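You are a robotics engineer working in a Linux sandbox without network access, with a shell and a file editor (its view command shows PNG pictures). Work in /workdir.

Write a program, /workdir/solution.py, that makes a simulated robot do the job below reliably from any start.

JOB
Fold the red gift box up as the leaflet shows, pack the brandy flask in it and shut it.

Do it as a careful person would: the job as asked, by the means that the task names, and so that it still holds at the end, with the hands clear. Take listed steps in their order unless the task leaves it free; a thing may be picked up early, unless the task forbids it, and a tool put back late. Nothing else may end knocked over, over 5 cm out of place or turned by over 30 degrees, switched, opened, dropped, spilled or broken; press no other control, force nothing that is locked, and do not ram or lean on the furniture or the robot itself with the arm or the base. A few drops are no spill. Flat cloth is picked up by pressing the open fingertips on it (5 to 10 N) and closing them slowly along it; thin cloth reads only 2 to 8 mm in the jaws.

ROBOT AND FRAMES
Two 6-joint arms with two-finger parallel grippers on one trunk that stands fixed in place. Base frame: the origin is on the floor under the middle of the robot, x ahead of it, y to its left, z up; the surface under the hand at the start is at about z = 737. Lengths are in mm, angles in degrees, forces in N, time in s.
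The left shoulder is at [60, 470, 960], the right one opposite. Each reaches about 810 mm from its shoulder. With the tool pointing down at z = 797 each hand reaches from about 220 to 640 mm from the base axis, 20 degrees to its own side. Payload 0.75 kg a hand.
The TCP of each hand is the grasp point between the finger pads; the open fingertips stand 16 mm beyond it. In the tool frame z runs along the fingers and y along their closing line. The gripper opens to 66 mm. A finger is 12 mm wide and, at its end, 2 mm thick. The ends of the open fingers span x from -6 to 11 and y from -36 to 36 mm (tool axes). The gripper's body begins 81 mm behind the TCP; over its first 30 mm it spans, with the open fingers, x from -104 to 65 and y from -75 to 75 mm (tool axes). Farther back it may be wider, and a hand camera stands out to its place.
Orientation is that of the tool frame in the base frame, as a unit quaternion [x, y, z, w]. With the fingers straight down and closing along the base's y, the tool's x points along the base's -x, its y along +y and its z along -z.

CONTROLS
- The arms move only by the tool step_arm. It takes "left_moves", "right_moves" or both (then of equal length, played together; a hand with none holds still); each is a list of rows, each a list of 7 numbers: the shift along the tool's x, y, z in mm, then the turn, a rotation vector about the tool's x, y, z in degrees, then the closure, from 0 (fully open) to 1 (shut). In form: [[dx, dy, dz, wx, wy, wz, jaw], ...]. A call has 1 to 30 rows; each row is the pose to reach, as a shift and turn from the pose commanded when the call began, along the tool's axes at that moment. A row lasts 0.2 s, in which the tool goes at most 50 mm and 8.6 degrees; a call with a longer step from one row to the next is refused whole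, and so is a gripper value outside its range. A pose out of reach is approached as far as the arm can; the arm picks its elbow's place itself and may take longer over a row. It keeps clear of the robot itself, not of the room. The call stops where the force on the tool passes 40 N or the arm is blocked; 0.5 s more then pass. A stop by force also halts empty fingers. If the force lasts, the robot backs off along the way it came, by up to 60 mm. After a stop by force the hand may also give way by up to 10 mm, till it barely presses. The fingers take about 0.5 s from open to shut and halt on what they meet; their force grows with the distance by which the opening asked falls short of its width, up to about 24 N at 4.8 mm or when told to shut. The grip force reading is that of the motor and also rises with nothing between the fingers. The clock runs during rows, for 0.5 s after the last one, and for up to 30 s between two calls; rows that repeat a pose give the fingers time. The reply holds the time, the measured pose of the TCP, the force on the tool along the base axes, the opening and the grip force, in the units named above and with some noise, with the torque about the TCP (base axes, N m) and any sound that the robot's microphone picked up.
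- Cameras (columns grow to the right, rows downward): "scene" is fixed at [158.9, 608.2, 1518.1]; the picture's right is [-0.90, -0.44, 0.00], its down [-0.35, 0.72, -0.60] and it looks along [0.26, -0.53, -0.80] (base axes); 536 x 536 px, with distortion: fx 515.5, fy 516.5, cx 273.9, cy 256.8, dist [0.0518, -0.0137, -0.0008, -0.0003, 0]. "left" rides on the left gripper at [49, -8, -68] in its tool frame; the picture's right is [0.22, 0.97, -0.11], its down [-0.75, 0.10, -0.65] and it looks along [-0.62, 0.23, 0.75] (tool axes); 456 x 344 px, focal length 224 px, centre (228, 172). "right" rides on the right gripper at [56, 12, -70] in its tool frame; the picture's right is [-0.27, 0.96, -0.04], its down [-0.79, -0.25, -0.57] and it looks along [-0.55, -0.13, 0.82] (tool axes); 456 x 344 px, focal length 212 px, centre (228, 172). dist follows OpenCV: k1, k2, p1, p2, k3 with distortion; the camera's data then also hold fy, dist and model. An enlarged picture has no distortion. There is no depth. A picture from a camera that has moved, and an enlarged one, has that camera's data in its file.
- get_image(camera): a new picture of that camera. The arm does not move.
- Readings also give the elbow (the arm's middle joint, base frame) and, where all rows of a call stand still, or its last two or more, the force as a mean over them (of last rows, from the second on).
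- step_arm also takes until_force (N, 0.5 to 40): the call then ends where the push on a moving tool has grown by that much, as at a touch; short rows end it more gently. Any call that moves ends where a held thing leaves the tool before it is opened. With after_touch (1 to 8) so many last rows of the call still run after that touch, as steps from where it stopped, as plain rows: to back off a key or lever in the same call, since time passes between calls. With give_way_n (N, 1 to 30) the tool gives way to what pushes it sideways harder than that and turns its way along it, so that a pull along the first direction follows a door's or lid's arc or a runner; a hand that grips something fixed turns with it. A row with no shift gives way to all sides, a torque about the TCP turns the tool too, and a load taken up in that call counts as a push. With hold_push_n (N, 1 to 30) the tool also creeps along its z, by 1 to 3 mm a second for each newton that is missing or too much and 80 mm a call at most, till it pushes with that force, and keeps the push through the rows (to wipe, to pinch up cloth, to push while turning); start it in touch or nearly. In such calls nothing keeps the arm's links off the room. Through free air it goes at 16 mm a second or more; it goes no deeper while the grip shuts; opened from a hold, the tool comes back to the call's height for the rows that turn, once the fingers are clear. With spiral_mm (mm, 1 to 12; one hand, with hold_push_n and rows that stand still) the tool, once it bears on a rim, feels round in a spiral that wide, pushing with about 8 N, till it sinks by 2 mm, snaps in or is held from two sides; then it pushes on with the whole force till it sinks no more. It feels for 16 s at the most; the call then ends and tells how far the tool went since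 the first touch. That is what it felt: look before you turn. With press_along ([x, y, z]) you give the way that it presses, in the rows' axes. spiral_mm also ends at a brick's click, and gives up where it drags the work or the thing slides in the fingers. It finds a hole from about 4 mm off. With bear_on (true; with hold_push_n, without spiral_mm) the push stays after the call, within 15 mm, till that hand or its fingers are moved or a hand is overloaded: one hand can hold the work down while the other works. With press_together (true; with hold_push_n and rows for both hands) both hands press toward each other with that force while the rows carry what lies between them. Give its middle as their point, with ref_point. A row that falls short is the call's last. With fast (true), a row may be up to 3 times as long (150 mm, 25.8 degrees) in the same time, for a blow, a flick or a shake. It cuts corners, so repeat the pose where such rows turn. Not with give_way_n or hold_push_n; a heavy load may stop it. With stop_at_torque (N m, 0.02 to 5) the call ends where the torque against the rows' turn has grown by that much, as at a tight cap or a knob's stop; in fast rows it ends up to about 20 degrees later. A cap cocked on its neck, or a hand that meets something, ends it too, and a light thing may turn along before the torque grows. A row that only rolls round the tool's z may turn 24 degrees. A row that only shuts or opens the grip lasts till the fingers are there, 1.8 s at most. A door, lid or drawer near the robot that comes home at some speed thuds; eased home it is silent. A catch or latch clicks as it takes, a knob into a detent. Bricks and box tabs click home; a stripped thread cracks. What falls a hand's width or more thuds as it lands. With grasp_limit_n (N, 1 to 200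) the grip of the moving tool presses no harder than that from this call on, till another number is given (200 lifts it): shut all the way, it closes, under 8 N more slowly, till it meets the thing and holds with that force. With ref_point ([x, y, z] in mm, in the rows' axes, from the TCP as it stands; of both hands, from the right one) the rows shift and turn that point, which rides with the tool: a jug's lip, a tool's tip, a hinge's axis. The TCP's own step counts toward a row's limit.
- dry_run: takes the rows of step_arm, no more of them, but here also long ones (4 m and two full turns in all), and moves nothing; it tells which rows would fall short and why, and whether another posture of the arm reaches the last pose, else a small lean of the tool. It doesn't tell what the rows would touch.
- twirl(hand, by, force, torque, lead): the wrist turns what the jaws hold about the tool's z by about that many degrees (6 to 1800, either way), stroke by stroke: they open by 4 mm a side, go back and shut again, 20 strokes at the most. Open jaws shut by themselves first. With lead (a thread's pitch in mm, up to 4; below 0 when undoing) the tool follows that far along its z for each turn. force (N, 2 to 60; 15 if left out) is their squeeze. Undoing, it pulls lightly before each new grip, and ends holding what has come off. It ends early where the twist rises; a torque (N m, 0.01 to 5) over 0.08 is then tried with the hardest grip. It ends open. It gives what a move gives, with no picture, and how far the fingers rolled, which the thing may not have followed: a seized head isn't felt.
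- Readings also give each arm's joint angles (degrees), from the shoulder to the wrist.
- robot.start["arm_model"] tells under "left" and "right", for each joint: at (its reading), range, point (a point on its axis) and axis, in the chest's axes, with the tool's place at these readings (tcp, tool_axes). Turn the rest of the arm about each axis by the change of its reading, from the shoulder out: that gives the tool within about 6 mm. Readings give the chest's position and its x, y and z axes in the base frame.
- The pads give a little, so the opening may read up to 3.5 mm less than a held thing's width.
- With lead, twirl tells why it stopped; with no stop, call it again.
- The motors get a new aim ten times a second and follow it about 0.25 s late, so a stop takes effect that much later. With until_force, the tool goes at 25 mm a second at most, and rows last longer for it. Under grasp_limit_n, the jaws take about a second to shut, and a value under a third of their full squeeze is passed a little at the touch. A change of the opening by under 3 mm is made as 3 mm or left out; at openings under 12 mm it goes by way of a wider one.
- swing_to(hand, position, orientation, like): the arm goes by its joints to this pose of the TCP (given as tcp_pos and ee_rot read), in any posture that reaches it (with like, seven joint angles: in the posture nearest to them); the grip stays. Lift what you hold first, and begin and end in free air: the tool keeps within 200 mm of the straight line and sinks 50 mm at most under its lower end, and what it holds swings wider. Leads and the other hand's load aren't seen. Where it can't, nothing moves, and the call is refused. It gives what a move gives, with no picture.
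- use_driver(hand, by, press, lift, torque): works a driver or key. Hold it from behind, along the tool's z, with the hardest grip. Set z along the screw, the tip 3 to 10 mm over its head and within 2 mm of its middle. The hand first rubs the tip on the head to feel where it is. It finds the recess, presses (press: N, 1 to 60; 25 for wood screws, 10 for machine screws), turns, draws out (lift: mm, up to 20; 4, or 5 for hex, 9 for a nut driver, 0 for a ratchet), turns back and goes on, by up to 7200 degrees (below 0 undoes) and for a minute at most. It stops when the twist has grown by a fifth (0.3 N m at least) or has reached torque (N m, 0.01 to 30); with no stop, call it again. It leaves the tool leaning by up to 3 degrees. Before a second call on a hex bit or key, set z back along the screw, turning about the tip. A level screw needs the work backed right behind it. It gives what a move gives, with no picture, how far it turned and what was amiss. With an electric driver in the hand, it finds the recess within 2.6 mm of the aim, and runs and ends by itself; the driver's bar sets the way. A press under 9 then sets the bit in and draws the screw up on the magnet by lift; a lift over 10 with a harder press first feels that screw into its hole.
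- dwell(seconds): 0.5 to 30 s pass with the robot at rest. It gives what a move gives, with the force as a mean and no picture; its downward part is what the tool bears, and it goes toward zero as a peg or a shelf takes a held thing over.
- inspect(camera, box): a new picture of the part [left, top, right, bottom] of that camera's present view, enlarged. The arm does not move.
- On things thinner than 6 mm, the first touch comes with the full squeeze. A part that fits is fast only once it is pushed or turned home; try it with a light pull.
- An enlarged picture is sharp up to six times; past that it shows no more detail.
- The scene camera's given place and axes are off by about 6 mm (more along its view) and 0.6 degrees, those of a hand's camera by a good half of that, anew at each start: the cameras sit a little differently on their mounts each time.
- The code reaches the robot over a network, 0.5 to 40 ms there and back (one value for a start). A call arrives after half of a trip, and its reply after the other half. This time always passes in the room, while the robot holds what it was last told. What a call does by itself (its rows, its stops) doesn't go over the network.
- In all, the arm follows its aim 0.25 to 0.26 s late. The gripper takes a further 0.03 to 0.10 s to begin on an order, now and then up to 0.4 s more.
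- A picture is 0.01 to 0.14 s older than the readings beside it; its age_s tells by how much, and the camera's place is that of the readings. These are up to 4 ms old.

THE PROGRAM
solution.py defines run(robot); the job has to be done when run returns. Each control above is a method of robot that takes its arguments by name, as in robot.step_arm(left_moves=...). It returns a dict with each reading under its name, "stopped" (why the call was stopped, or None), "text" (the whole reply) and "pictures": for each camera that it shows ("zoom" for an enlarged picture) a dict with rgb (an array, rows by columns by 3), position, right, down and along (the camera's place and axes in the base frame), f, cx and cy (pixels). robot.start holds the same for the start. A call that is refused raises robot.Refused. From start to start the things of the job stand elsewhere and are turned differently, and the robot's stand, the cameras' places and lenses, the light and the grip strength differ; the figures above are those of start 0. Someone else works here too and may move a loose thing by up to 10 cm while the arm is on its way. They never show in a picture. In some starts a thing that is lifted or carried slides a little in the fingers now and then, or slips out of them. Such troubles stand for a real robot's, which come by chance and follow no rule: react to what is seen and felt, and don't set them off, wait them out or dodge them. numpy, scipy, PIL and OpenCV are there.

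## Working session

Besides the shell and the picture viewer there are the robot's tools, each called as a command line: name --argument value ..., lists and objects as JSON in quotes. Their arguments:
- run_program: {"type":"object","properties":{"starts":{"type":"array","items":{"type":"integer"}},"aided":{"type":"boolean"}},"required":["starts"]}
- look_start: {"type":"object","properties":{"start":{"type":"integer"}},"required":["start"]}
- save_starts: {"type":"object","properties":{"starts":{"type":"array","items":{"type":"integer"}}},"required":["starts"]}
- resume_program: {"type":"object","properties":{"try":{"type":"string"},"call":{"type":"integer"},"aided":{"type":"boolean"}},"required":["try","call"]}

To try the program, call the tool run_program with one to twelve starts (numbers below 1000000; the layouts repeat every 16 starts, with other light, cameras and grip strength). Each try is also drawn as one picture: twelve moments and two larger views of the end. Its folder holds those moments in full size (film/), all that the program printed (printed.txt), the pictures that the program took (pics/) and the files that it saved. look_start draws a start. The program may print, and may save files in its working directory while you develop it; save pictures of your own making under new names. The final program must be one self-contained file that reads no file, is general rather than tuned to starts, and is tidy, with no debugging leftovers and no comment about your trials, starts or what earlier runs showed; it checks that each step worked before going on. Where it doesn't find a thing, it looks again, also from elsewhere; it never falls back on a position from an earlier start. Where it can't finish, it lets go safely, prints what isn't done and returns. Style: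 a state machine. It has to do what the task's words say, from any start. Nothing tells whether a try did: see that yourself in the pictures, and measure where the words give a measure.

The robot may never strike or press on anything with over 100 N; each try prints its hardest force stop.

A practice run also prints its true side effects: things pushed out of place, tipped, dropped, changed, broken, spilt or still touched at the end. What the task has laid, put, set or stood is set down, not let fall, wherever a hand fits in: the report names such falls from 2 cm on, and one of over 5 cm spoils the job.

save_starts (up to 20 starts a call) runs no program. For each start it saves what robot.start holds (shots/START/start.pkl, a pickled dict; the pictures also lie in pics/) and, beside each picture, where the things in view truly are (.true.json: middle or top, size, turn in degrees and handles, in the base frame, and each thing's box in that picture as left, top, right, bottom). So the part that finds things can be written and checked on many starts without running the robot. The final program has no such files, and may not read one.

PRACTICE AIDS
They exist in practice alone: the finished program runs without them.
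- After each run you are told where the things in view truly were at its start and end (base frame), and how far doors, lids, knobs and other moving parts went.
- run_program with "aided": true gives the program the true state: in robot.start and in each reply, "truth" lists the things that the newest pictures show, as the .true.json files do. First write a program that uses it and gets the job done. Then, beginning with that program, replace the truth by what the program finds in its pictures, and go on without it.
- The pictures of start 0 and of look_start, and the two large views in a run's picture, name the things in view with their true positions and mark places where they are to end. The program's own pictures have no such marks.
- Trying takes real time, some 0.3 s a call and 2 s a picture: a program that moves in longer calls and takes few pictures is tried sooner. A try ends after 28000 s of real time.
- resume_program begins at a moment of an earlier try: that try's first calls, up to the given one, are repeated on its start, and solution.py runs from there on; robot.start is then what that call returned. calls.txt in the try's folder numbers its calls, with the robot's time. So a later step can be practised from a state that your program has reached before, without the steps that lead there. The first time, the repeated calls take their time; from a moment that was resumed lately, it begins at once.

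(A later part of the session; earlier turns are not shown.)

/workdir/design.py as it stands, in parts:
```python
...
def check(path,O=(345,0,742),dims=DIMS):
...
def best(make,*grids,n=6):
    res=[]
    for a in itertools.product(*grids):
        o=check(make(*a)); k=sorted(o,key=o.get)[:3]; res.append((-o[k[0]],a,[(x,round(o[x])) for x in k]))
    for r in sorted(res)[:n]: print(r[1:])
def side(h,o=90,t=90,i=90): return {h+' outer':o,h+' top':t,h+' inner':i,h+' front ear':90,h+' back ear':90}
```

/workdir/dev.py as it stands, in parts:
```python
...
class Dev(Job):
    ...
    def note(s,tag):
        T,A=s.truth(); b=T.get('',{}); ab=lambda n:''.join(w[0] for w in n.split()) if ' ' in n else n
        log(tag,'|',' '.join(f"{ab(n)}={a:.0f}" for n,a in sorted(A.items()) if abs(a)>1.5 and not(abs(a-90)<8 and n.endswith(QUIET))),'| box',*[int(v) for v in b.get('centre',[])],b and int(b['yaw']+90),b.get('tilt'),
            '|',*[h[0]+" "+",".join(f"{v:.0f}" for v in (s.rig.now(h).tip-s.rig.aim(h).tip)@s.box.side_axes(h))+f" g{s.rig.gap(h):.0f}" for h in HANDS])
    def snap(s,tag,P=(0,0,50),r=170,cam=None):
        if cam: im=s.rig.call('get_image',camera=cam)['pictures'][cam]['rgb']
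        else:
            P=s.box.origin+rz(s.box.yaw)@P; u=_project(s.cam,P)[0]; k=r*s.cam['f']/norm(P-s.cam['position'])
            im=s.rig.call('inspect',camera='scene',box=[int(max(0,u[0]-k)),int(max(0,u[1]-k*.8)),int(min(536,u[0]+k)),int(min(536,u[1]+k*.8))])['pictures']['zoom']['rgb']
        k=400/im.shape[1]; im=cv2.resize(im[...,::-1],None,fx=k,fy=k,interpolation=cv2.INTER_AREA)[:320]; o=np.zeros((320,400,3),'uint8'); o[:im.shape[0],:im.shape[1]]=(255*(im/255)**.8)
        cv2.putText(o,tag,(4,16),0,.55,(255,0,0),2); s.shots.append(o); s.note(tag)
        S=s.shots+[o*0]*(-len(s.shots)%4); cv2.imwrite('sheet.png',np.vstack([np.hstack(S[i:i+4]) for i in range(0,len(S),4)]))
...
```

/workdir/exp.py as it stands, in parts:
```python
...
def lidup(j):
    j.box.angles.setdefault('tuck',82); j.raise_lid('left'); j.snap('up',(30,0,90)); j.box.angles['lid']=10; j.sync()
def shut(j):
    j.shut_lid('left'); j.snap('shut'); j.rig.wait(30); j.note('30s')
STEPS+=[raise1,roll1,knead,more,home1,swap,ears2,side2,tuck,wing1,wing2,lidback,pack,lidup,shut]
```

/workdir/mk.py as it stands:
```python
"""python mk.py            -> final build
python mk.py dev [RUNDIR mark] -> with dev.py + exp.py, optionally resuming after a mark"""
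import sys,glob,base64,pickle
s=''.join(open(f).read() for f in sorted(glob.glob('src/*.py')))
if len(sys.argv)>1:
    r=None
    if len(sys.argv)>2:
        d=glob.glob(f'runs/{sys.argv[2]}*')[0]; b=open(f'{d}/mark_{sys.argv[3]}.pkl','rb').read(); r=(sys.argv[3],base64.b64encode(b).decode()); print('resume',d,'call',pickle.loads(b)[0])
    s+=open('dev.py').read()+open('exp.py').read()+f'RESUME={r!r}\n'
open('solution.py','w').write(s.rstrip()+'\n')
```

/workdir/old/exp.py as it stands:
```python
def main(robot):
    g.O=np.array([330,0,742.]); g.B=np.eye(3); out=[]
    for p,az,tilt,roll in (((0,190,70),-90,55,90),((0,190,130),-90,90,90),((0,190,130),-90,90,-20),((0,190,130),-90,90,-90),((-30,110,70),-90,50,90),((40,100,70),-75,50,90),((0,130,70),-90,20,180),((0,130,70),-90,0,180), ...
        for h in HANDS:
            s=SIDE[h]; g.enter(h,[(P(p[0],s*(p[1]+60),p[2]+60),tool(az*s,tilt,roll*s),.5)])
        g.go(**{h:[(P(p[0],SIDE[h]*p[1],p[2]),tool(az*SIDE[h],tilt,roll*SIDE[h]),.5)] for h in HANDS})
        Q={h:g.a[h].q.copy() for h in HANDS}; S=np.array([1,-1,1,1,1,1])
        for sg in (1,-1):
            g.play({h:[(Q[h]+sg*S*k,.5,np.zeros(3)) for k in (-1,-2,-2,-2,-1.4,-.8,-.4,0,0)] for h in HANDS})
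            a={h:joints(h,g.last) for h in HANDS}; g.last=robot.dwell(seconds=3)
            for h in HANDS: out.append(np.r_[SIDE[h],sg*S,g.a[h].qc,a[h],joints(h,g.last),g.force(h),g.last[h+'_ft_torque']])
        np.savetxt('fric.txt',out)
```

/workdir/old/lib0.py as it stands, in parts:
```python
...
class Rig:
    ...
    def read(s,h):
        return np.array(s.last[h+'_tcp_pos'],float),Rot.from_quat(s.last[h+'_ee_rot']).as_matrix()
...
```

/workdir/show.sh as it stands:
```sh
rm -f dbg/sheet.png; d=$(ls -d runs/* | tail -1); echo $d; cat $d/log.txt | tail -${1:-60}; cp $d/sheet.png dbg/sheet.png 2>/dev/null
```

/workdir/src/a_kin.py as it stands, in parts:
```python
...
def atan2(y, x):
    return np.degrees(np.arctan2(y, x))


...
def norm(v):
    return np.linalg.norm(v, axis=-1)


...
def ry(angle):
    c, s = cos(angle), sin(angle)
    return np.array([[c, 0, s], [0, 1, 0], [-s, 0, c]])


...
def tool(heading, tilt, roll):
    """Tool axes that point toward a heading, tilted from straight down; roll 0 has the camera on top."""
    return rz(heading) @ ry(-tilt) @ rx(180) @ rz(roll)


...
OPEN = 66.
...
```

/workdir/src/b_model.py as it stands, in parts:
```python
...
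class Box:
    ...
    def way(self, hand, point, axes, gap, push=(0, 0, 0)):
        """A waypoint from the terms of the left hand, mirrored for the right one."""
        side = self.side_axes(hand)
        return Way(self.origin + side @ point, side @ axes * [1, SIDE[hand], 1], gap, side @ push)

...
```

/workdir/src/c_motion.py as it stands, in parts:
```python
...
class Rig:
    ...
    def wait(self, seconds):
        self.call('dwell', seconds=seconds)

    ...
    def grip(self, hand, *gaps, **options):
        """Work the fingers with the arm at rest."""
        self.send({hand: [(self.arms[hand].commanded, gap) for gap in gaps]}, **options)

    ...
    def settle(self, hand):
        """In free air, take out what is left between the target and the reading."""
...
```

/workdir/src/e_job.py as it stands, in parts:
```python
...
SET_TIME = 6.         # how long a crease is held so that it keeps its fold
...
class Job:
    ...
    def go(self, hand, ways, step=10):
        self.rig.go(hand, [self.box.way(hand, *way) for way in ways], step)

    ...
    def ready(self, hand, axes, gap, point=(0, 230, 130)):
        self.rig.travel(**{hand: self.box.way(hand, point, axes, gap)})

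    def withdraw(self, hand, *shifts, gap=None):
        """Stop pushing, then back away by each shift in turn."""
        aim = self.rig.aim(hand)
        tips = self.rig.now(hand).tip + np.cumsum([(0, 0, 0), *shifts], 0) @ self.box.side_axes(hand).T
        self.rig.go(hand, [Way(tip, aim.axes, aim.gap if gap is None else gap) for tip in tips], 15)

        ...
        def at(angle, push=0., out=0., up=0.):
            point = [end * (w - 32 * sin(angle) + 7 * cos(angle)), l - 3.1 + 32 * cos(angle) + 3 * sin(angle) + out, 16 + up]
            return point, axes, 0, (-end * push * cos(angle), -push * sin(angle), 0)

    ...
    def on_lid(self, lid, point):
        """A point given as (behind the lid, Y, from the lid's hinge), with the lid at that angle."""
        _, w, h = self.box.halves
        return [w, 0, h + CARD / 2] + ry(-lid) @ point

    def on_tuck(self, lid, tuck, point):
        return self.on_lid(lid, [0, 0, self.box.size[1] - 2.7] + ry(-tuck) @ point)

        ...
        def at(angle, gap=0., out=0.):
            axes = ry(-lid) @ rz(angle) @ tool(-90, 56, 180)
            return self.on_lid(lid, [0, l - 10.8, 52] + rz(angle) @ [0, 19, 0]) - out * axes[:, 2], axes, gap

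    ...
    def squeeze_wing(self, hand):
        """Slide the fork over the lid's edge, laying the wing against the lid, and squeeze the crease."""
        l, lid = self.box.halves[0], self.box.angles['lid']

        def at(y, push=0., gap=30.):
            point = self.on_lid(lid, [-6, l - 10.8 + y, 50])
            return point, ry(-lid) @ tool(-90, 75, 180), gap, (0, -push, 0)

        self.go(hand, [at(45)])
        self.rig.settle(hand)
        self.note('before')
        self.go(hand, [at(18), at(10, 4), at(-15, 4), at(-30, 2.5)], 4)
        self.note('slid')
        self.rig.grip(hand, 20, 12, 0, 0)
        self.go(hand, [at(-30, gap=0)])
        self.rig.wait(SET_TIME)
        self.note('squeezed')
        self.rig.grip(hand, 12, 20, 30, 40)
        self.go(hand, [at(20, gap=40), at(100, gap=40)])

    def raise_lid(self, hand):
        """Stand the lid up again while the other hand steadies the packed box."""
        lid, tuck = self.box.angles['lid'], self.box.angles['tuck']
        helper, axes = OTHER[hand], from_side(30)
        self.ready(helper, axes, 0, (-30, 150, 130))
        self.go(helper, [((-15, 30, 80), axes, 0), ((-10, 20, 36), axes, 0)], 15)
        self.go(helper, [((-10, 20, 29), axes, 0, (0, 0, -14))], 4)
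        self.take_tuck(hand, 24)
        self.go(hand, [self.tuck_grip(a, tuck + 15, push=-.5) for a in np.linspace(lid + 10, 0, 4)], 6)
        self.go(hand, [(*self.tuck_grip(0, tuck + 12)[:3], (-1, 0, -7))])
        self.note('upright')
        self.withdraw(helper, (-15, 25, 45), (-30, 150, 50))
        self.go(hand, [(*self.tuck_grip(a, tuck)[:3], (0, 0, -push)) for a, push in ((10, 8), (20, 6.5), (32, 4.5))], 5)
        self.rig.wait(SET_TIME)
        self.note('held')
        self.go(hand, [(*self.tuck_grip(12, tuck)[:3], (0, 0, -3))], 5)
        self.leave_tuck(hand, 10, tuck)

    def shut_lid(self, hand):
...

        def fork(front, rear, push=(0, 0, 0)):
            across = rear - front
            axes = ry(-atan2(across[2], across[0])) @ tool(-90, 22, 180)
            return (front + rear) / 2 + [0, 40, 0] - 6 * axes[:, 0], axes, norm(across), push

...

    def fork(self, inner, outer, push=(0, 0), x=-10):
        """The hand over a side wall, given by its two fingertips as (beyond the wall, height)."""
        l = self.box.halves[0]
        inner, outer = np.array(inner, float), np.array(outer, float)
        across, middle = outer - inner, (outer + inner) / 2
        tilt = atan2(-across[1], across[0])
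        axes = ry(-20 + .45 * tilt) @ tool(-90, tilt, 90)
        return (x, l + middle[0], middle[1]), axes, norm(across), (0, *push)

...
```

```bash
cd /workdir && sh show.sh 60
```

```text
runs/050_start1
twisted | lid=-32 rw=103 tuck=83 | box 348 2 744 0 0 | l -1,2,0 g2 r 1,1,2 g2
before | lid=-32 rw=58 | box 348 2 744 1 0 | l -1,2,0 g2 r 0,1,0 g30
slid | lid=-32 rw=127 tuck=83 | box 349 3 744 2 0 | l -1,3,0 g2 r -8,-6,2 g30
squeezed | lid=-33 rw=172 tuck=83 | box 342 -2 746 -1 2 | l -6,0,0 g2 r -10,-11,0 g6
wing | lid=-33 rw=78 | box 342 -1 744 -1 0 | l -6,1,0 g2 r -0,0,0 g41
MARK wing1 210
left | lid=-32 rw=78 tuck=83 | box 346 -4 744 0 0 | l 1,-2,8 g20 r -0,0,0 g41
hold | lid=-32 rw=78 tuck=83 | box 349 -4 744 0 0 | l 1,-2,8 g20 r 1,-1,2 g2
twisted | lw=103 lid=-32 tuck=83 | box 349 -5 744 0 0 | l -0,-0,2 g2 r 1,-1,1 g2
before | lw=58 lid=-32 rw=78 | box 349 -5 744 0 0 | l -1,-0,-0 g30 r 1,-1,1 g2
slid | lw=128 lid=-31 tuck=83 | box 349 -5 744 0 0 | l -9,-6,2 g30 r 1,-1,1 g2
squeezed | lw=172 lid=-34 tuck=83 | box 344 0 746 3 3 | l -10,-9,1 g7 r -2,-3,1 g2
wing | lw=82 lid=-33 rw=78 tuck=83 | box 345 -1 744 3 0 | l -0,1,-0 g40 r -2,-2,1 g2
MARK wing2 235
open | lw=82 lid=-33 rw=78 tuck=83 | box 347 -3 744 0 0 | l -0,1,-0 g40 r -0,-1,0 g20
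MARK lidback 239
grip | lw=82 lid=-33 rw=78 tuck=83 | box 347 -3 744 0 0 | l -0,1,-0 g40 r 2,1,1 g53
over | lw=82 lid=-33 rw=78 tuck=83 | box 347 -3 744 0 0 | l -0,1,-0 g40 r -0,-1,3 g53
in | lw=82 lid=-33 rw=78 tuck=83 | box 347 -3 744 0 0 | l -0,1,-0 g40 r -1,-1,2 g53
open | lw=82 lid=-32 rw=78 tuck=83 | box 349 -3 744 1 0 | l -0,1,-0 g40 r 1,-1,2 g58
out | lw=82 lid=-32 rw=78 tuck=80 | box 349 -3 744 1 0 | l -0,1,-0 g40 r 1,-1,0 g58
MARK pack 250
pinched | lw=91 lid=-40 rw=78 tuck=108 | box 352 2 744 -2 0 | l -3,-2,-3 g0 r 3,1,0 g0
upright | lw=91 lid=-40 rw=78 | box 352 2 744 -2 0 | l -6,1,-19 g0 r 3,1,0 g0
held | lw=91 lid=-33 rw=78 tuck=88 | box 352 2 744 -2 0 | l -2,1,-11 g0 r 0,-1,1 g0
up | lw=91 lid=-33 rw=78 tuck=88 | box 352 2 744 -2 0 | l 0,-1,1 g16 r 0,-1,1 g0
MARK lidup 266
['File "solution.py", line 935, in shut', 'File "solution.py", line 727, in shut_lid', 'File "solution.py", line 493, in go'] <run_path>.Trouble: the left hand cannot reach [469. 112. 926.]
```

```bash
cd /workdir
ls runs/050_start1/film; sed -n '250,260p' runs/050_start1/calls.txt
```

```text
00_504s.png
01_531s.png
02_531s.png
03_560s.png
04_591s.png
05_627s.png
06_627s.png
07_662s.png
08_697s.png
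09_734s.png
10_734s.png
11_743s.png
250 691.9 s inspect
251 696.9 s step_arm
252 700.0 s step_arm
253 701.9 s step_arm
254 706.4 s step_arm
255 708.9 s step_arm
256 710.4 s step_arm
257 713.7 s step_arm
258 715.0 s step_arm
259 720.0 s step_arm
260 723.1 s step_arm
```

View /workdir/dbg/sheet.png

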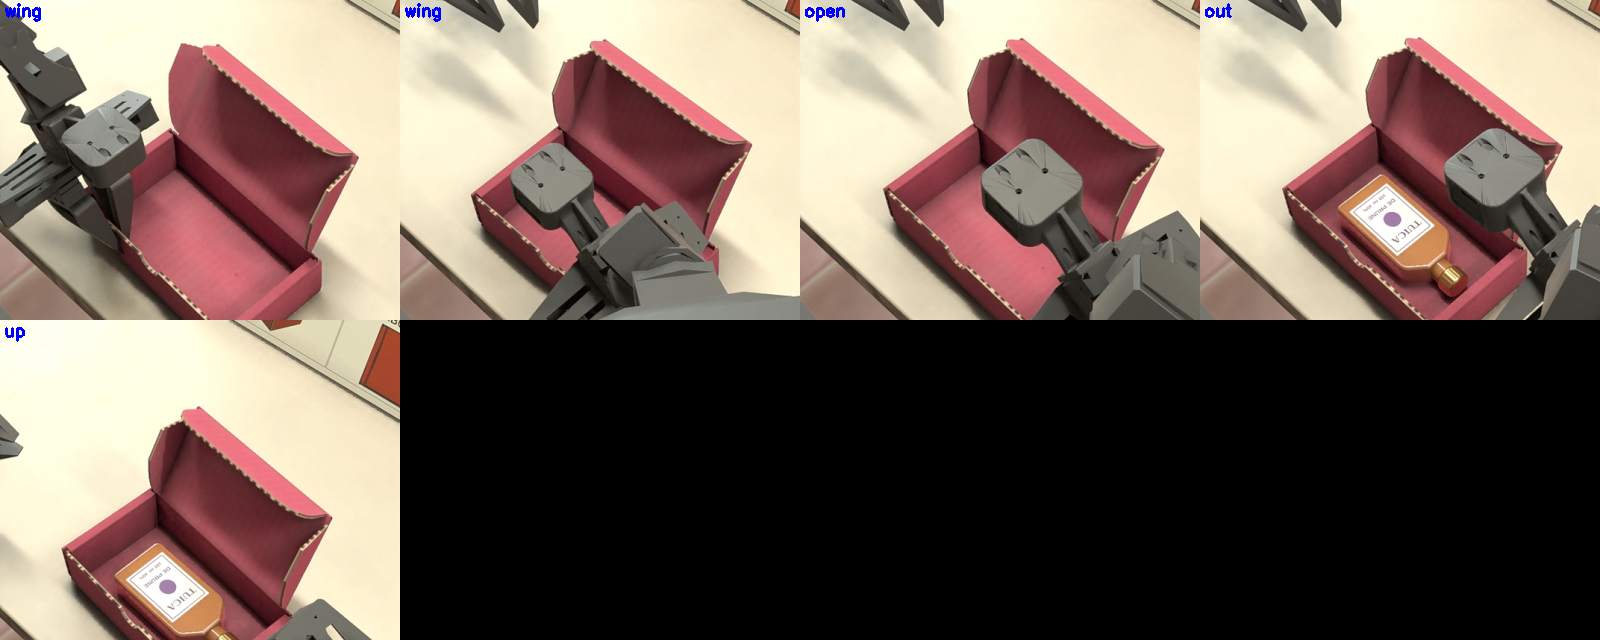

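```bash
cd /workdir && cat > t9.py <<'E'
exec(open('design.py').read())
def mk(hd,t,r,X,Y):
    def path(l,w,h):
        for a in (-33,-15,0,12):
            yield {'right':([X,Y,28],tool(hd,t,r),0)},{**side('left'),**side('right'),'front':90,'back':90,'lid':a,'tuck':90,'left wing':90,'right wing':90},[]
    return path
print(sorted(check(mk(-90,30,90,-10,20)).items(),key=lambda x:x[1])[:2])
best(mk,(-90,-70,-50),(22,32,42),(-90,-120,-60),(-10,),(10,),n=8)
E
python t9.py
```

```text
[('r:tuck', np.float64(-16.975222229896104)), ('r:right wing', np.float64(-15.416582298385734))]
((-50, 32, -60, -10, 10), [('r:tuck', -8), ('r:right wing', -5), ('r:front', 3)])
((-50, 42, -60, -10, 10), [('r:right wing', -8), ('r:front', -5), ('r:tuck', -4)])
((-50, 32, -120, -10, 10), [('r:tuck', -10), ('r:lid', -1), ('r:right wing', 0)])
((-70, 42, -90, -10, 10), [('r:tuck', -10), ('r:right wing', -9), ('r:lid', -2)])
((-50, 22, -120, -10, 10), [('r:tuck', -11), ('r:right wing', -6), ('r:lid', -4)])
((-50, 42, -90, -10, 10), [('r:tuck', -11), ('r:right wing', -9), ('r:front', -2)])
((-50, 42, -120, -10, 10), [('r:tuck', -11), ('r:right wing', -5), ('r:front', -1)])
((-50, 22, -90, -10, 10), [('r:tuck', -11), ('r:right wing', -9), ('r:lid', 1)])
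```

```bash
cd /workdir && cat > t9.py <<'E'
exec(open('design.py').read())
def A(a): return {**side('left'),**side('right'),'front':90,'back':90,'lid':a,'tuck':85,'left wing':92,'right wing':92}
def mk(hl,t,r,X,top):
    def path(l,w,h):
        for a in (-33,0,top):
            yield {'right':([-w+X,l-3,h-22],ry(hl)@tool(-90,t,r),10)},A(a),['right outer','right inner','right top','ear']
    return path
best(mk,(-20,-30,-40),(0,10,20),(90,-90),(28,38),(15,),n=6)
def mk(hl,t,r,X,top):
    def path(l,w,h):
        for a in (-33,0,15,40,60,top):
            yield {'right':([X,l-1,h+6],ry(hl)@tool(-90,t,r),60)},A(a),['right outer','right inner','right top','ear']
    return path
best(mk,(0,),(20,30,40),(180,),(0,),(60,75),n=6)
E
python t9.py
```

```text
((-20, 10, 90, 28, 15), [('r:front', 4), ('r:tuck', 10), ('r:right wing', 11)])
((-30, 20, 90, 38, 15), [('r:front', 4), ('r:q', 8), ('r:right top', 11)])
((-20, 10, -90, 28, 15), [('beam', 3), ('r:right wing', 3), ('r:front', 4)])
((-20, 20, -90, 28, 15), [('r:q', 3), ('beam', 3), ('r:front', 4)])
((-20, 20, 90, 28, 15), [('r:q', 3), ('r:front', 4), ('r:right wing', 12)])
((-30, 10, 90, 38, 15), [('r:front', 3), ('r:right top', 10), ('r:right inner', 11)])
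((0, 40, 180, 0, 60), [('r:right wing', 4), ('r:lid', 4), ('r:back', 13)])
((0, 40, 180, 0, 75), [('r:right wing', 4), ('r:lid', 4), ('r:back', 13)])
((0, 30, 180, 0, 60), [('r:right wing', 4), ('r:lid', 4), ('r:back', 13)])
((0, 30, 180, 0, 75), [('r:right wing', 4), ('r:lid', 4), ('r:tuck', 12)])
((0, 20, 180, 0, 60), [('r:right wing', 3), ('r:lid', 4), ('r:tuck', 7)])
((0, 20, 180, 0, 75), [('r:lid', 3), ('r:right wing', 3), ('r:tuck', 7)])
```

```bash
cd /workdir
python - <<'E'
s=open('src/e_job.py').read()
a=s.index("    def raise_lid("); b=s.index("    def fork(")
s=s[:a]+'''    def steady(self, hand):
        """Hold the box down by the top of its side wall, clear of the lid's way."""
        l, _, h = self.box.halves
        axes = tool(-90, 20, 180)
        self.ready(hand, axes, 60, (-10, l + 110, h + 90))
        self.go(hand, [((0, l + 3, h + 16), axes, 60)], 15)
        self.rig.settle(hand)
        self.go(hand, [((0, l + 3, h + 3), axes, 60), ((0, l + 3, h + 3), axes, 60, (0, -1.5, -22))], 4)

    def lid_fork(self, front, rear, push=(0, 0, 0), y=40, lean=22):
        """The hand over the lid, given by its two fingertips."""
        across = rear - front
        axes = ry(-atan2(across[2], across[0])) @ tool(-90, lean, 180)
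        return (front + rear) / 2 + [0, y, 0] - 6 * axes[:, 0], axes, norm(across), push

    def raise_lid(self, hand):
        def behind(lid, push=0., back=0., up=0.):
            rear = self.on_tuck(lid, 0, [0, 0, 0]) + [2 + back + max(lid, 0) / 3.5, 0, up - 14]
            return self.lid_fork(rear - [OPEN, 0, 0], rear, ry(-max(lid, 0)) @ [-push, 0, 0], 15, 45)

        lid = self.box.angles['lid']
        point, axes, gap, _ = behind(lid, 0, 12, 70)
        self.ready(hand, axes, gap, point + [0, 130, 0])
        self.go(hand, [behind(lid, 0, 12, 65), behind(lid, 0, 12)], 15)
        self.go(hand, [behind(a, 2.5) for a in np.linspace(lid, 42, 9)], 6)
        self.rig.wait(SET_TIME)
        self.note('held')
        self.go(hand, [behind(20), behind(0), behind(0, up=60)])

    def shut_lid(self, hand):
        """Slide the fork over the fold between lid and tuck, and carry it down until the tuck is behind the front wall."""
        length = self.box.size[1] - 2.7

        def astride(gap, depth, along=0.):
            return self.lid_fork(self.on_lid(start, [4 - gap, 0, length - depth]),
                                 self.on_lid(start, [4, 0, length - depth]), ry(-start) @ [0, 0, -along])

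        def wedged(lid):
            return self.lid_fork(self.on_tuck(lid, 146, [1.5, 0, 20]),
                                 self.on_lid(lid, [1.5, 0, length - 17 - lid / 12]), ry(-lid) @ [-2.2, 0, -1.5])

        def pressing(lid, push):
            rear = self.on_lid(lid, [5, 0, length - 20])
            return self.lid_fork(rear + [-42, 0, -8], rear, (0, 0, -push))

        start = self.box.angles['lid']
        self.go(hand, [astride(34, -40)], 15)
        self.rig.settle(hand)
        self.go(hand, [astride(34, -12), astride(34, 0, 6)], 3)
        self.note('a')
        self.go(hand, [astride(32, 14, 7), astride(26, 22, 4)], 3)
        self.snap('b',(50,0,120))
        self.rig.grip(hand, 20, 12, 0, 0)
        self.rig.wait(SET_TIME)
        self.note('clamped')
        self.rig.grip(hand, 12, 15)
        for a in (30,45,55,64,72):
            self.go(hand, [wedged(a-6),wedged(a)], 5)
            self.note(f'w{a}')
        self.snap('in',(0,0,60))
        self.go(hand, [pressing(73, 3)], 3)
        self.snap('rel',(0,0,60))
        self.go(hand, [pressing(90, 6)], 3)
        self.note('90')
        self.go(hand, [pressing(90, 14)], 3)
        self.note('14N')
        self.withdraw(hand, (-5, 10, 40), (0, 120, 60))

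'''+s[b:]
s=s.replace("""        def at(y, push=0., gap=30.):
            point = self.on_lid(lid, [-6, l - 10.8 + y, 50])""","""        def at(y, push=0., gap=30.):
            point = self.on_lid(lid, [-3 - gap ** 2 / 300, l - 10.8 + y, 50])""")
s=s.replace("""        self.rig.grip(hand, 12, 20, 30, 40)
        self.go(hand, [at(20, gap=40), at(100, gap=40)])""","""        self.rig.grip(hand, 12, 20, 30, 45, OPEN)
        self.go(hand, [at(-15, gap=OPEN), at(100, gap=OPEN)])""").replace("[at(18), at(10, 4), at(-15, 4), at(-30, 2.5)]","[at(18), at(10, 4), at(-10, 4), at(-28, 1.5)]")
open('src/e_job.py','w').write(s)
s=open('exp.py').read()
s=s.replace("j.raise_lid('left')","j.steady('right'); j.note('steady'); j.raise_lid('left')").replace("j.snap('shut');","j.note('left'); j.withdraw('right',(0,15,30),(0,100,60)); j.snap('shut');")
open('exp.py','w').write(s)
E
python mk.py dev 049 tuck && python fake.py
```

```text
resume runs/049_start1 call 193Traceback (most recent call last):
  File "/workdir/fake.py", line 3, in <module>
    G=runpy.run_path('solution.py',run_name='x')['run'].__globals__; globals().update({k:v for k,v in G.items() if k[:2]!='__'})
      ~~~~~~~~~~~~~~^^^^^^^^^^^^^^^^^^^^^^^^^^^^
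  File "<frozen runpy>", line 293, in run_path
  File "<frozen runpy>", line 266, in _get_code_from_file
  File "solution.py", line 757
    def astride(lid, gap, depth, along=0., shut=0.):
                                                    ^
IndentationError: unindent does not match any outer indentation level
```

```bash
cd /workdir && python - <<'E'
s=open('src/e_job.py').read()
a=s.index("    def fork(front"); b=s.index("    def fork(self")
s=s[:a]+s[b:]
open('src/e_job.py','w').write(s)
E
grep -n "^    def " src/e_job.py | awk '{print $3}' | cut -d'(' -f1 | tr '\n' ' '; python mk.py dev 049 tuck && python fake.py
```

```text
__init__ go go_both ready withdraw lower_tip press_down spatula flap_grip rolled_grip scoop pinch_flap flap_release slide_blank wall_grip take_front_wall leave_front_wall wipe_ear on_lid on_tuck tuck_grip take_tuck leave_tuck fold_tuck twist_wing squeeze_wing steady lid_fork raise_lid shut_lid fork raise_side roll_side latch_side press_home resume runs/049_start1 call 193
!! {'rreach': -12} ; twisted ; !! {'rreach': 2} ; before ; slid ; squeezed ; wing ; #wing1 ; left ; hold ; !! {'lreach': -8} ; twisted ; !! {'lreach': 6} ; before ; slid ; squeezed ; wing ; #wing2 ; open ; #lidback ; grip ; over ; in ; open ; out ; #pack ; steady ; held ; up ; #lidup ; a ; b ; clamped ; w30 ; w45 ; w55 ; w64 ; !! {'lbeam': 6} ; w72 ; in ; rel ; 90 ; 14N ; left ; shut ; 30s ; #shut ; 
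```

resume_program --try "049_start1" --call 193 --aided true

```text
start 1: the program ran to its end; ended at 803 s after 96 calls; force stops 0; side effects: none; picture: runs/051_start1/film.png
truly, at the start (base frame, mm): red gift box middle [386.0, -28.0, 744.0], turned -104.0 degrees; brandy flask middle [417.0, -240.0, 755.0], turned -163.0 degrees; red gift box inside top [390.0, -29.0, 745.0], turned -104.0 degrees; red gift box left front ear middle [345.0, 97.0, 744.0], turned to -0.0 degrees (shut 90.0, open 0.0); red gift box left outer wall middle [414.0, 85.0, 744.0], turned to -0.0 degrees (shut 90.0, open 0.0); red gift box left wall top middle [420.0, 110.0, 744.0], turned to 0.0 degrees (shut 90.0, open 0.0); red gift box left inner wall middle [426.0, 134.0, 744.0], turned to 0.0 degrees (shut 90.0, open 0.0); red gift box front wall middle [317.0, -11.0, 744.0], turned to 0.0 degrees (shut 90.0, open 0.0); red gift box left back ear middle [481.0, 63.0, 744.0], turned to 0.0 degrees (shut 90.0, open 0.0); red gift box back wall middle [456.0, -46.0, 744.0], turned to -0.0 degrees (shut 90.0, open 0.0); red gift box left lid wing middle [548.0, 33.0, 744.0], turned to 0.0 degrees (shut 90.0, open 0.0); red gift box right inner wall middle [346.0, -191.0, 744.0], turned to 0.0 degrees (shut 90.0, open 0.0); red gift box right front ear middle [291.0, -120.0, 744.0], turned to -0.0 degrees (shut 90.0, open 0.0); red gift box right back ear middle [427.0, -154.0, 744.0], turned to 0.0 degrees (shut 90.0, open 0.0); red gift box right wall top middle [352.0, -167.0, 744.0], turned to 0.0 degrees (shut 90.0, open 0.0); red gift box right outer wall middle [358.0, -142.0, 744.0], turned to -0.0 degrees (shut 90.0, open 0.0)
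truly, at the end (base frame, mm): red gift box middle [376.0, 7.0, 744.0], turned -100.0 degrees; brandy flask middle [370.0, 2.0, 758.0], turned -96.0 degrees; red gift box inside top [379.0, 7.0, 745.0], turned -100.0 degrees; red gift box right lid wing middle [380.0, -74.0, 830.0], turned to 103.1 degrees (shut 90.0, open 0.0); red gift box left lid wing middle [409.0, 82.0, 830.0], turned to 102.1 degrees (shut 90.0, open 0.0); red gift box left wall top middle [392.0, 97.0, 788.0], turned to 93.4 degrees (shut 90.0, open 0.0); red gift box right wall top middle [359.0, -82.0, 788.0], turned to 94.3 degrees (shut 90.0, open 0.0); red gift box right outer wall middle [359.0, -86.0, 766.0], turned to 89.4 degrees (shut 90.0, open 0.0); red gift box left outer wall middle [393.0, 100.0, 766.0], turned to 89.4 degrees (shut 90.0, open 0.0); red gift box left inner wall middle [392.0, 93.0, 767.0], turned to 85.7 degrees (shut 90.0, open 0.0); red gift box tuck flap middle [377.0, 7.0, 874.0], turned to 88.3 degrees (shut 90.0, open 0.0); red gift box right inner wall middle [360.0, -78.0, 766.0], turned to 84.8 degrees (shut 90.0, open 0.0); red gift box right front ear middle [331.0, -77.0, 765.0], turned to 89.4 degrees (shut 90.0, open 0.0); red gift box front wall middle [327.0, 16.0, 766.0], turned to 89.5 degrees (shut 90.0, open 0.0); red gift box lid middle [409.0, 1.0, 834.0], turned to 17.3 degrees (shut 90.0, open 0.0); red gift box back wall middle [424.0, -2.0, 766.0], turned to 90.7 degrees (shut 90.0, open 0.0)
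truly, parts that move: red gift box left front ear turns from 90 (shut) to 0 (open) degrees: -0 at the start, -0 to -0 on the way, -0 at the end; red gift box left outer wall turns from 90 (shut) to 0 (open) degrees: -0 at the start, -0 to 89.4 on the way, 89.4 at the end; red gift box left wall top turns from 90 (shut) to 0 (open) degrees: 0 at the start, 0 to 93.4 on the way, 93.4 at the end; red gift box left inner wall turns from 90 (shut) to 0 (open) degrees: 0 at the start, 0 to 85.7 on the way, 85.7 at the end; red gift box front wall turns from 90 (shut) to 0 (open) degrees: 0 at the start, 0 to 91.1 on the way, 89.5 at the end; red gift box left back ear turns from 90 (shut) to 0 (open) degrees: 0 at the start, 0 to 89.4 on the way, 89.4 at the end; red gift box back wall turns from 90 (shut) to 0 (open) degrees: -0 at the start, -0 to 91.7 on the way, 90.7 at the end; red gift box left lid wing turns from 90 (shut) to 0 (open) degrees: 0 at the start, -0.5 to 172 on the way, 102.1 at the end
```

```bash
cd /workdir && sh show.sh 60 | grep -v -E '^(twisted|before|hold|left|grip|over|open)'
```

```text
runs/051_start1
slid | lid=-35 rw=131 tuck=83 | box 348 3 744 1 0 | l -1,3,0 g2 r -6,-4,0 g30
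squeezed | lid=-32 rw=172 tuck=83 | box 347 2 745 0 1 | l -2,3,0 g2 r -5,-3,-0 g7
wing | lid=-33 rw=103 | box 347 2 744 1 0 | l -2,3,0 g2 r -1,-1,-1 g66
MARK wing1 211
slid | lw=130 lid=-33 tuck=83 | box 354 0 744 1 0 | l -7,-3,1 g30 r 1,-0,1 g2
squeezed | lw=172 lid=-33 tuck=83 | box 353 0 745 1 2 | l -4,-2,1 g6 r 1,-0,1 g2
wing | lw=102 lid=-33 rw=103 tuck=83 | box 353 0 744 1 0 | l -1,1,-0 g66 r 1,-0,1 g2
MARK wing2 236
MARK lidback 240
in | lw=102 lid=-33 rw=103 tuck=83 | box 353 2 744 1 0 | l -1,1,1 g66 r 0,-0,2 g53
out | lw=102 lid=-32 rw=103 tuck=81 | box 357 2 744 1 0 | l -1,1,1 g66 r 2,-1,1 g58
MARK pack 254
steady | lw=102 lid=-32 rw=103 | box 357 2 744 1 0 | l -1,1,1 g66 r -1,1,-2 g61
held | lw=102 lid=44 rw=103 tuck=81 | box 357 2 744 1 0 | l -8,-3,0 g66 r -1,1,-2 g61
up | lw=102 lid=14 rw=103 tuck=82 | box 357 2 744 1 0 | l 0,1,-3 g66 r -1,1,-2 g61
MARK lidup 265
a | lw=102 lid=15 rw=103 tuck=103 | box 357 2 744 1 0 | l -0,4,-6 g34 r -1,1,-2 g61
  TEXT 268 ['stopped in row 8 (left hand): the held thing left the tool; the commanded pose is now the measured one']
b | lw=102 lid=27 rw=103 tuck=116 | box 374 6 744 -9 0 | l 3,4,-1 g26 r -1,1,-2 g61
clamped | lw=102 lid=28 rw=103 tuck=121 | box 374 6 744 -9 0 | l 4,4,-1 g20 r -1,1,-2 g61
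  TEXT 274 ['stopped in row 3 (left hand): the held thing left the tool; the commanded pose is now the measured one']
w30 | lw=102 lid=33 rw=103 tuck=89 | box 376 6 744 -10 0 | l -3,-5,9 g14 r -1,2,-2 g61
w45 | lw=102 lid=31 rw=103 tuck=99 | box 376 6 744 -10 0 | l 1,-4,8 g14 r -1,2,-2 g61
w55 | lw=102 lid=17 rw=103 tuck=89 | box 376 6 744 -10 0 | l 2,-3,8 g14 r -1,2,-2 g61
w64 | lw=102 lid=17 rw=103 tuck=88 | box 376 6 744 -10 0 | l 4,-2,9 g14 r -1,2,-2 g61
w72 | lw=102 lid=17 rw=103 tuck=88 | box 376 6 744 -10 0 | l 7,-2,8 g14 r -1,2,-2 g61
in | lw=102 lid=17 rw=103 tuck=88 | box 376 6 744 -10 0 | l 7,-2,8 g14 r -1,2,-2 g61
rel | lw=102 lid=17 rw=103 tuck=88 | box 376 6 744 -10 0 | l 2,0,7 g43 r -1,2,-2 g61
90 | lw=102 lid=17 rw=103 tuck=88 | box 376 6 744 -10 0 | l 1,0,4 g43 r -1,2,-2 g61
14N | lw=102 lid=17 rw=103 tuck=88 | box 376 6 744 -10 0 | l -5,9,-9 g43 r -1,2,-2 g61
shut | lw=102 lid=17 rw=103 tuck=88 | box 376 7 744 -10 0 | l 3,-3,7 g43 r 3,-2,7 g61
30s | lw=102 lid=17 rw=103 tuck=88 | box 376 7 744 -10 0 | l 3,-3,7 g43 r 2,-2,7 g61
MARK shut 289
```

```bash
cd /workdir
python - <<'E'
s=open('src/e_job.py').read()
s=s.replace("""[astride(34, -40)]""","[astride(29, -40)]").replace("[astride(34, -12), astride(34, 0, 6)]","[astride(29, -12), astride(29, 0, 8)]").replace("[astride(32, 14, 7), astride(26, 22, 4)]","[astride(29, 14, 8), astride(29, 28, 6)]")
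s=s.replace("self.on_tuck(lid, 146, [1.5, 0, 20])","self.on_tuck(lid, 155, [1.5, 0, 28])").replace("length - 17 - lid / 12","length - 26 - lid / 12")
s=s.replace("self.rig.grip(hand, 12, 15)","self.rig.grip(hand, 14, 14, 14)").replace("(30,45,55,64,72)","(30,45,55,64,73)")
open('src/e_job.py','w').write(s)
E
python mk.py dev 051 lidup && python fake.py
```

```text
resume runs/051_start1 call 265
a ; b ; clamped ; w30 ; w45 ; w55 ; w64 ; w73 ; in ; rel ; 90 ; 14N ; left ; shut ; 30s ; #shut ; 
```

resume_program --try "051_start1" --call 265 --aided true

```text
start 1: the program ran to its end; ended at 804 s after 25 calls; force stops 0; side effects: none; picture: runs/052_start1/film.png
truly, at the start (base frame, mm): red gift box middle [386.0, -28.0, 744.0], turned -104.0 degrees; brandy flask middle [417.0, -240.0, 755.0], turned -163.0 degrees; red gift box inside top [390.0, -29.0, 745.0], turned -104.0 degrees; red gift box left front ear middle [345.0, 97.0, 744.0], turned to -0.0 degrees (shut 90.0, open 0.0); red gift box left outer wall middle [414.0, 85.0, 744.0], turned to -0.0 degrees (shut 90.0, open 0.0); red gift box left wall top middle [420.0, 110.0, 744.0], turned to 0.0 degrees (shut 90.0, open 0.0); red gift box left inner wall middle [426.0, 134.0, 744.0], turned to 0.0 degrees (shut 90.0, open 0.0); red gift box front wall middle [317.0, -11.0, 744.0], turned to 0.0 degrees (shut 90.0, open 0.0); red gift box left back ear middle [481.0, 63.0, 744.0], turned to 0.0 degrees (shut 90.0, open 0.0); red gift box back wall middle [456.0, -46.0, 744.0], turned to -0.0 degrees (shut 90.0, open 0.0); red gift box left lid wing middle [548.0, 33.0, 744.0], turned to 0.0 degrees (shut 90.0, open 0.0); red gift box right inner wall middle [346.0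, -191.0, 744.0], turned to 0.0 degrees (shut 90.0, open 0.0); red gift box right front ear middle [291.0, -120.0, 744.0], turned to -0.0 degrees (shut 90.0, open 0.0); red gift box right back ear middle [427.0, -154.0, 744.0], turned to 0.0 degrees (shut 90.0, open 0.0); red gift box right wall top middle [352.0, -167.0, 744.0], turned to 0.0 degrees (shut 90.0, open 0.0); red gift box right outer wall middle [358.0, -142.0, 744.0], turned to -0.0 degrees (shut 90.0, open 0.0)
truly, at the end (base frame, mm): red gift box middle [377.0, 6.0, 744.0], turned -101.0 degrees; brandy flask middle [377.0, 2.0, 758.0], turned -100.0 degrees; red gift box right lid wing middle [369.0, -73.0, 818.0], turned to 103.1 degrees (shut 90.0, open 0.0); red gift box right wall top middle [360.0, -83.0, 788.0], turned to 94.1 degrees (shut 90.0, open 0.0); red gift box left wall top middle [395.0, 96.0, 788.0], turned to 93.4 degrees (shut 90.0, open 0.0); red gift box tuck flap middle [354.0, 11.0, 853.0], turned to 88.2 degrees (shut 90.0, open 0.0); red gift box right outer wall middle [359.0, -86.0, 766.0], turned to 89.4 degrees (shut 90.0, open 0.0); red gift box left outer wall middle [395.0, 99.0, 766.0], turned to 89.4 degrees (shut 90.0, open 0.0); red gift box right inner wall middle [361.0, -79.0, 766.0], turned to 85.0 degrees (shut 90.0, open 0.0); red gift box left inner wall middle [394.0, 92.0, 767.0], turned to 85.7 degrees (shut 90.0, open 0.0); red gift box right front ear middle [333.0, -78.0, 765.0], turned to 89.4 degrees (shut 90.0, open 0.0); red gift box front wall middle [329.0, 16.0, 766.0], turned to 90.4 degrees (shut 90.0, open 0.0); red gift box lid middle [397.0, 2.0, 827.0], turned to 36.4 degrees (shut 90.0, open 0.0); red gift box back wall middle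 [425.0, -3.0, 766.0], turned to 90.7 degrees (shut 90.0, open 0.0)
truly, parts that move: red gift box left front ear turns from 90 (shut) to 0 (open) degrees: -0 at the start, -0 to -0 on the way, -0 at the end; red gift box left outer wall turns from 90 (shut) to 0 (open) degrees: -0 at the start, -0 to 89.4 on the way, 89.4 at the end; red gift box left wall top turns from 90 (shut) to 0 (open) degrees: 0 at the start, 0 to 93.4 on the way, 93.4 at the end; red gift box left inner wall turns from 90 (shut) to 0 (open) degrees: 0 at the start, 0 to 85.7 on the way, 85.7 at the end; red gift box front wall turns from 90 (shut) to 0 (open) degrees: 0 at the start, 0 to 91.1 on the way, 90.4 at the end; red gift box left back ear turns from 90 (shut) to 0 (open) degrees: 0 at the start, 0 to 89.4 on the way, 89.4 at the end; red gift box back wall turns from 90 (shut) to 0 (open) degrees: -0 at the start, -0 to 91.7 on the way, 90.7 at the end; red gift box left lid wing turns from 90 (shut) to 0 (open) degrees: 0 at the start, -0.5 to 172 on the way, 102.1 at the end
```

```bash
cd /workdir && sh show.sh 60
```

```text
runs/052_start1
a | lw=102 lid=16 rw=103 tuck=111 | box 357 2 744 1 0 | l -1,7,-9 g29 r -1,1,-2 g61
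b | lw=102 lid=37 rw=103 tuck=119 | box 378 7 744 -11 0 | l 1,10,-8 g29 r -1,1,-2 g61
clamped | lw=102 lid=43 rw=103 tuck=121 | box 378 6 744 -11 0 | l -1,10,-9 g22 r -1,2,-2 g61
  TEXT 276 ['stopped in row 5 (left hand): the held thing left the tool; the commanded pose is now the measured one']
w30 | lw=102 lid=45 rw=103 tuck=89 | box 377 6 744 -11 0 | l -6,-3,4 g15 r -1,2,-2 g61
w45 | lw=102 lid=51 rw=103 tuck=89 | box 377 6 744 -11 0 | l 1,-2,9 g15 r -1,2,-2 g61
w55 | lw=102 lid=58 rw=103 tuck=90 | box 377 6 744 -11 0 | l 2,-1,9 g15 r -1,2,-2 g61
w64 | lw=102 lid=65 rw=103 tuck=90 | box 377 6 744 -11 0 | l 2,-1,9 g15 r -1,2,-2 g61
w73 | lw=102 lid=71 rw=103 tuck=90 | box 377 6 744 -11 0 | l 2,-2,9 g15 r -1,2,-2 g61
in | lw=102 lid=71 rw=103 tuck=90 | box 377 6 744 -11 0 | l 2,-2,9 g15 r -1,2,-2 g61
rel | lw=102 lid=56 rw=103 tuck=88 | box 377 6 744 -11 0 | l -0,1,6 g43 r -1,2,-2 g61
90 | lw=102 lid=36 rw=103 tuck=88 | box 377 6 744 -11 0 | l -1,2,1 g43 r -1,2,-2 g61
14N | lw=102 lid=36 rw=103 tuck=88 | box 377 6 744 -11 0 | l -5,9,-10 g43 r -1,2,-2 g61
left | lw=102 lid=36 rw=103 tuck=88 | box 377 6 744 -11 0 | l 1,-1,6 g43 r -1,2,-2 g61
shut | lw=102 lid=36 rw=103 tuck=88 | box 377 6 744 -11 0 | l 0,-1,6 g43 r 2,-2,7 g61
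30s | lw=102 lid=36 rw=103 tuck=88 | box 377 6 744 -11 0 | l 0,-1,6 g43 r 1,-2,7 g61
MARK shut 290
```

```bash
cd /workdir
python - <<'E'
s=open('src/e_job.py').read()
s=s.replace("astride(29, 0, 8)","astride(29, 0, 6)").replace("[astride(29, 14, 8), astride(29, 28, 6)]","[astride(29, 14, 7), astride(29, 28, 6)]")
s=s.replace("""        self.rig.grip(hand, 20, 12, 0, 0)
        self.go(hand, [at(-30, gap=0)])
""","""        self.rig.grip(hand, 22, 14, 14)
        self.go(hand, [at(-30, gap=14)])
""").replace("self.rig.grip(hand, 12, 20, 30, 45, OPEN)","self.rig.grip(hand, 20, 30, 45, OPEN)")
open('src/e_job.py','w').write(s)
E
python mk.py dev 049 tuck && python fake.py
```

```text
resume runs/049_start1 call 193
!! {'rreach': -12} ; twisted ; !! {'rreach': 2} ; before ; slid ; squeezed ; wing ; #wing1 ; left ; hold ; !! {'lreach': -8} ; twisted ; !! {'lreach': 6} ; before ; slid ; squeezed ; wing ; #wing2 ; open ; #lidback ; grip ; over ; in ; open ; out ; #pack ; steady ; held ; up ; #lidup ; a ; b ; clamped ; w30 ; w45 ; w55 ; w64 ; w73 ; in ; rel ; 90 ; 14N ; left ; shut ; 30s ; #shut ; 
```

resume_program --try "049_start1" --call 193 --aided true

```text
start 1: the program ran to its end; ended at 807 s after 103 calls; force stops 0; side effects: none; picture: runs/053_start1/film.png
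truly, at the start (base frame, mm): red gift box middle [386.0, -28.0, 744.0], turned -104.0 degrees; brandy flask middle [417.0, -240.0, 755.0], turned -163.0 degrees; red gift box inside top [390.0, -29.0, 745.0], turned -104.0 degrees; red gift box left front ear middle [345.0, 97.0, 744.0], turned to -0.0 degrees (shut 90.0, open 0.0); red gift box left outer wall middle [414.0, 85.0, 744.0], turned to -0.0 degrees (shut 90.0, open 0.0); red gift box left wall top middle [420.0, 110.0, 744.0], turned to 0.0 degrees (shut 90.0, open 0.0); red gift box left inner wall middle [426.0, 134.0, 744.0], turned to 0.0 degrees (shut 90.0, open 0.0); red gift box front wall middle [317.0, -11.0, 744.0], turned to 0.0 degrees (shut 90.0, open 0.0); red gift box left back ear middle [481.0, 63.0, 744.0], turned to 0.0 degrees (shut 90.0, open 0.0); red gift box back wall middle [456.0, -46.0, 744.0], turned to -0.0 degrees (shut 90.0, open 0.0); red gift box left lid wing middle [548.0, 33.0, 744.0], turned to 0.0 degrees (shut 90.0, open 0.0); red gift box right inner wall middle [346.0, -191.0, 744.0], turned to 0.0 degrees (shut 90.0, open 0.0); red gift box right front ear middle [291.0, -120.0, 744.0], turned to -0.0 degrees (shut 90.0, open 0.0); red gift box right back ear middle [427.0, -154.0, 744.0], turned to 0.0 degrees (shut 90.0, open 0.0); red gift box right wall top middle [352.0, -167.0, 744.0], turned to 0.0 degrees (shut 90.0, open 0.0); red gift box right outer wall middle [358.0, -142.0, 744.0], turned to -0.0 degrees (shut 90.0, open 0.0)
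truly, at the end (base frame, mm): red gift box middle [314.0, 4.0, 744.0], turned -68.0 degrees; brandy flask middle [322.0, 5.0, 758.0], turned -71.0 degrees; red gift box inside top [318.0, 6.0, 745.0], turned -68.0 degrees; red gift box left lid wing middle [309.0, 101.0, 836.0], turned to 57.7 degrees (shut 90.0, open 0.0); red gift box left wall top middle [280.0, 89.0, 788.0], turned to 94.5 degrees (shut 90.0, open 0.0); red gift box tuck flap middle [336.0, 13.0, 879.0], turned to 97.7 degrees (shut 90.0, open 0.0); red gift box right lid wing middle [373.0, -59.0, 836.0], turned to 96.8 degrees (shut 90.0, open 0.0); red gift box right wall top middle [349.0, -80.0, 788.0], turned to 93.5 degrees (shut 90.0, open 0.0); red gift box lid middle [356.0, 22.0, 836.0], turned to 4.0 degrees (shut 90.0, open 0.0); red gift box left outer wall middle [278.0, 92.0, 766.0], turned to 89.4 degrees (shut 90.0, open 0.0); red gift box left inner wall middle [281.0, 85.0, 766.0], turned to 84.5 degrees (shut 90.0, open 0.0); red gift box right front ear middle [323.0, -90.0, 765.0], turned to 89.4 degrees (shut 90.0, open 0.0); red gift box right outer wall middle [350.0, -83.0, 766.0], turned to 89.4 degrees (shut 90.0, open 0.0); red gift box right inner wall middle [347.0, -76.0, 767.0], turned to 85.6 degrees (shut 90.0, open 0.0); red gift box back wall middle [360.0, 23.0, 766.0], turned to 90.3 degrees (shut 90.0, open 0.0); red gift box front wall middle [269.0, -14.0, 766.0], turned to 89.5 degrees (shut 90.0, open 0.0)
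truly, parts that move: red gift box left front ear turns from 90 (shut) to 0 (open) degrees: -0 at the start, -0 to -0 on the way, -0 at the end; red gift box left outer wall turns from 90 (shut) to 0 (open) degrees: -0 at the start, -0 to 89.4 on the way, 89.4 at the end; red gift box left wall top turns from 90 (shut) to 0 (open) degrees: 0 at the start, 0 to 96.8 on the way, 94.5 at the end; red gift box left inner wall turns from 90 (shut) to 0 (open) degrees: 0 at the start, 0 to 85.7 on the way, 84.5 at the end; red gift box front wall turns from 90 (shut) to 0 (open) degrees: 0 at the start, 0 to 90.1 on the way, 89.5 at the end; red gift box left back ear turns from 90 (shut) to 0 (open) degrees: 0 at the start, 0 to 89.4 on the way, 89.4 at the end; red gift box back wall turns from 90 (shut) to 0 (open) degrees: -0 at the start, -0 to 91.7 on the way, 90.3 at the end; red gift box left lid wing turns from 90 (shut) to 0 (open) degrees: 0 at the start, -0.4 to 128.5 on the way, 57.7 at the end
```

```bash
cd /workdir && sh show.sh 60 | grep -v -E '^(twisted|before|hold|left|grip|over|open|slid)'
```

```text
runs/053_start1
squeezed | lid=-32 rw=164 tuck=82 | box 347 2 744 1 0 | l -2,2,0 g2 r -4,-4,-1 g12
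wing | lid=-33 rw=97 | box 347 2 744 1 0 | l -2,2,0 g2 r -1,-1,-1 g66
MARK wing1 211
squeezed | lw=128 lid=-33 tuck=82 | box 352 -1 744 1 0 | l -7,-6,1 g28 r 0,-1,1 g2
wing | lw=73 lid=-33 rw=97 tuck=82 | box 353 -1 744 1 0 | l -1,1,-1 g66 r 0,-1,1 g2
MARK wing2 236
MARK lidback 240
in | lw=73 lid=-33 rw=97 tuck=82 | box 353 -1 744 1 0 | l -1,1,-1 g66 r 1,-1,2 g53
out | lw=73 lid=-32 rw=97 tuck=82 | box 357 -1 744 1 0 | l -1,1,-1 g66 r 1,-1,-1 g57
MARK pack 253
steady | lw=73 lid=-32 rw=97 | box 357 -1 744 1 0 | l -1,1,-1 g66 r -3,1,-2 g60
held | lw=64 lid=33 rw=97 tuck=82 | box 356 -1 744 1 0 | l 4,-4,8 g66 r -3,1,-2 g60
up | lw=64 lid=8 rw=97 tuck=82 | box 356 -1 744 2 0 | l -0,1,-0 g66 r -3,1,-2 g60
MARK lidup 264
a | lw=64 lid=9 rw=97 tuck=103 | box 356 -1 744 2 0 | l -1,3,-5 g29 r -3,1,-2 g60
b | lw=64 lid=6 rw=97 tuck=138 | box 356 -1 744 2 0 | l 1,5,-7 g28 r -3,1,-2 g60
  TEXT 271 ['stopped in row 1 (left hand): the held thing left the tool; the commanded pose is now the measured one']
  TEXT 273 ['stopped in row 1 (left hand): the held thing left the tool; the commanded pose is now the measured one']
clamped | lw=64 lid=10 rw=97 tuck=172 | box 355 0 744 2 0 | l 4,6,-7 g6 r -5,1,-3 g60
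w30 | lw=64 lid=23 rw=97 tuck=157 | box 355 0 745 2 1 | l 4,4,4 g14 r -5,2,-3 g60
w45 | lw=64 lid=32 rw=97 tuck=157 | box 355 0 744 2 0 | l 8,4,7 g15 r -5,1,-3 g60
w55 | lw=63 lid=33 rw=97 tuck=158 | box 355 0 744 2 0 | l 15,2,16 g15 r -5,1,-3 g60
w64 | lw=62 lid=33 rw=97 tuck=161 | box 355 0 744 2 0 | l 21,1,23 g16 r -5,1,-3 g60
w73 | lw=59 lid=34 rw=97 tuck=165 | box 355 0 744 2 0 | l 28,0,32 g18 r -5,1,-3 g60
in | lw=59 lid=34 rw=97 tuck=165 | box 355 0 744 2 0 | l 28,0,32 g18 r -5,1,-3 g60
rel | lw=59 lid=19 rw=97 tuck=112 | box 331 5 744 14 0 | l 23,5,15 g43 r -7,1,-4 g60
  TEXT 286 ['stopped in row 2 (left hand): the held thing left the tool; the commanded pose is now the measured one']
90 | lw=59 lid=22 rw=97 tuck=124 | box 324 3 744 18 0 | l 25,3,17 g44 r -9,3,-4 g60
  TEXT 289 ['stopped in row 4 (left hand): the held thing left the tool; the commanded pose is now the measured one']
14N | lw=59 lid=26 rw=97 tuck=140 | box 316 3 744 21 0 | l 18,7,8 g44 r -11,3,-4 g61
  TEXT 291 ['stopped in row 6 (left hand): the held thing left the tool; the commanded pose is now the measured one']
shut | lw=58 lid=4 rw=97 tuck=98 | box 314 4 744 22 0 | l 2,-3,7 g41 r 1,-3,6 g60
30s | lw=58 lid=4 rw=97 tuck=98 | box 314 4 744 22 0 | l 2,-3,7 g41 r 0,-2,6 g60
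MARK shut 296
```

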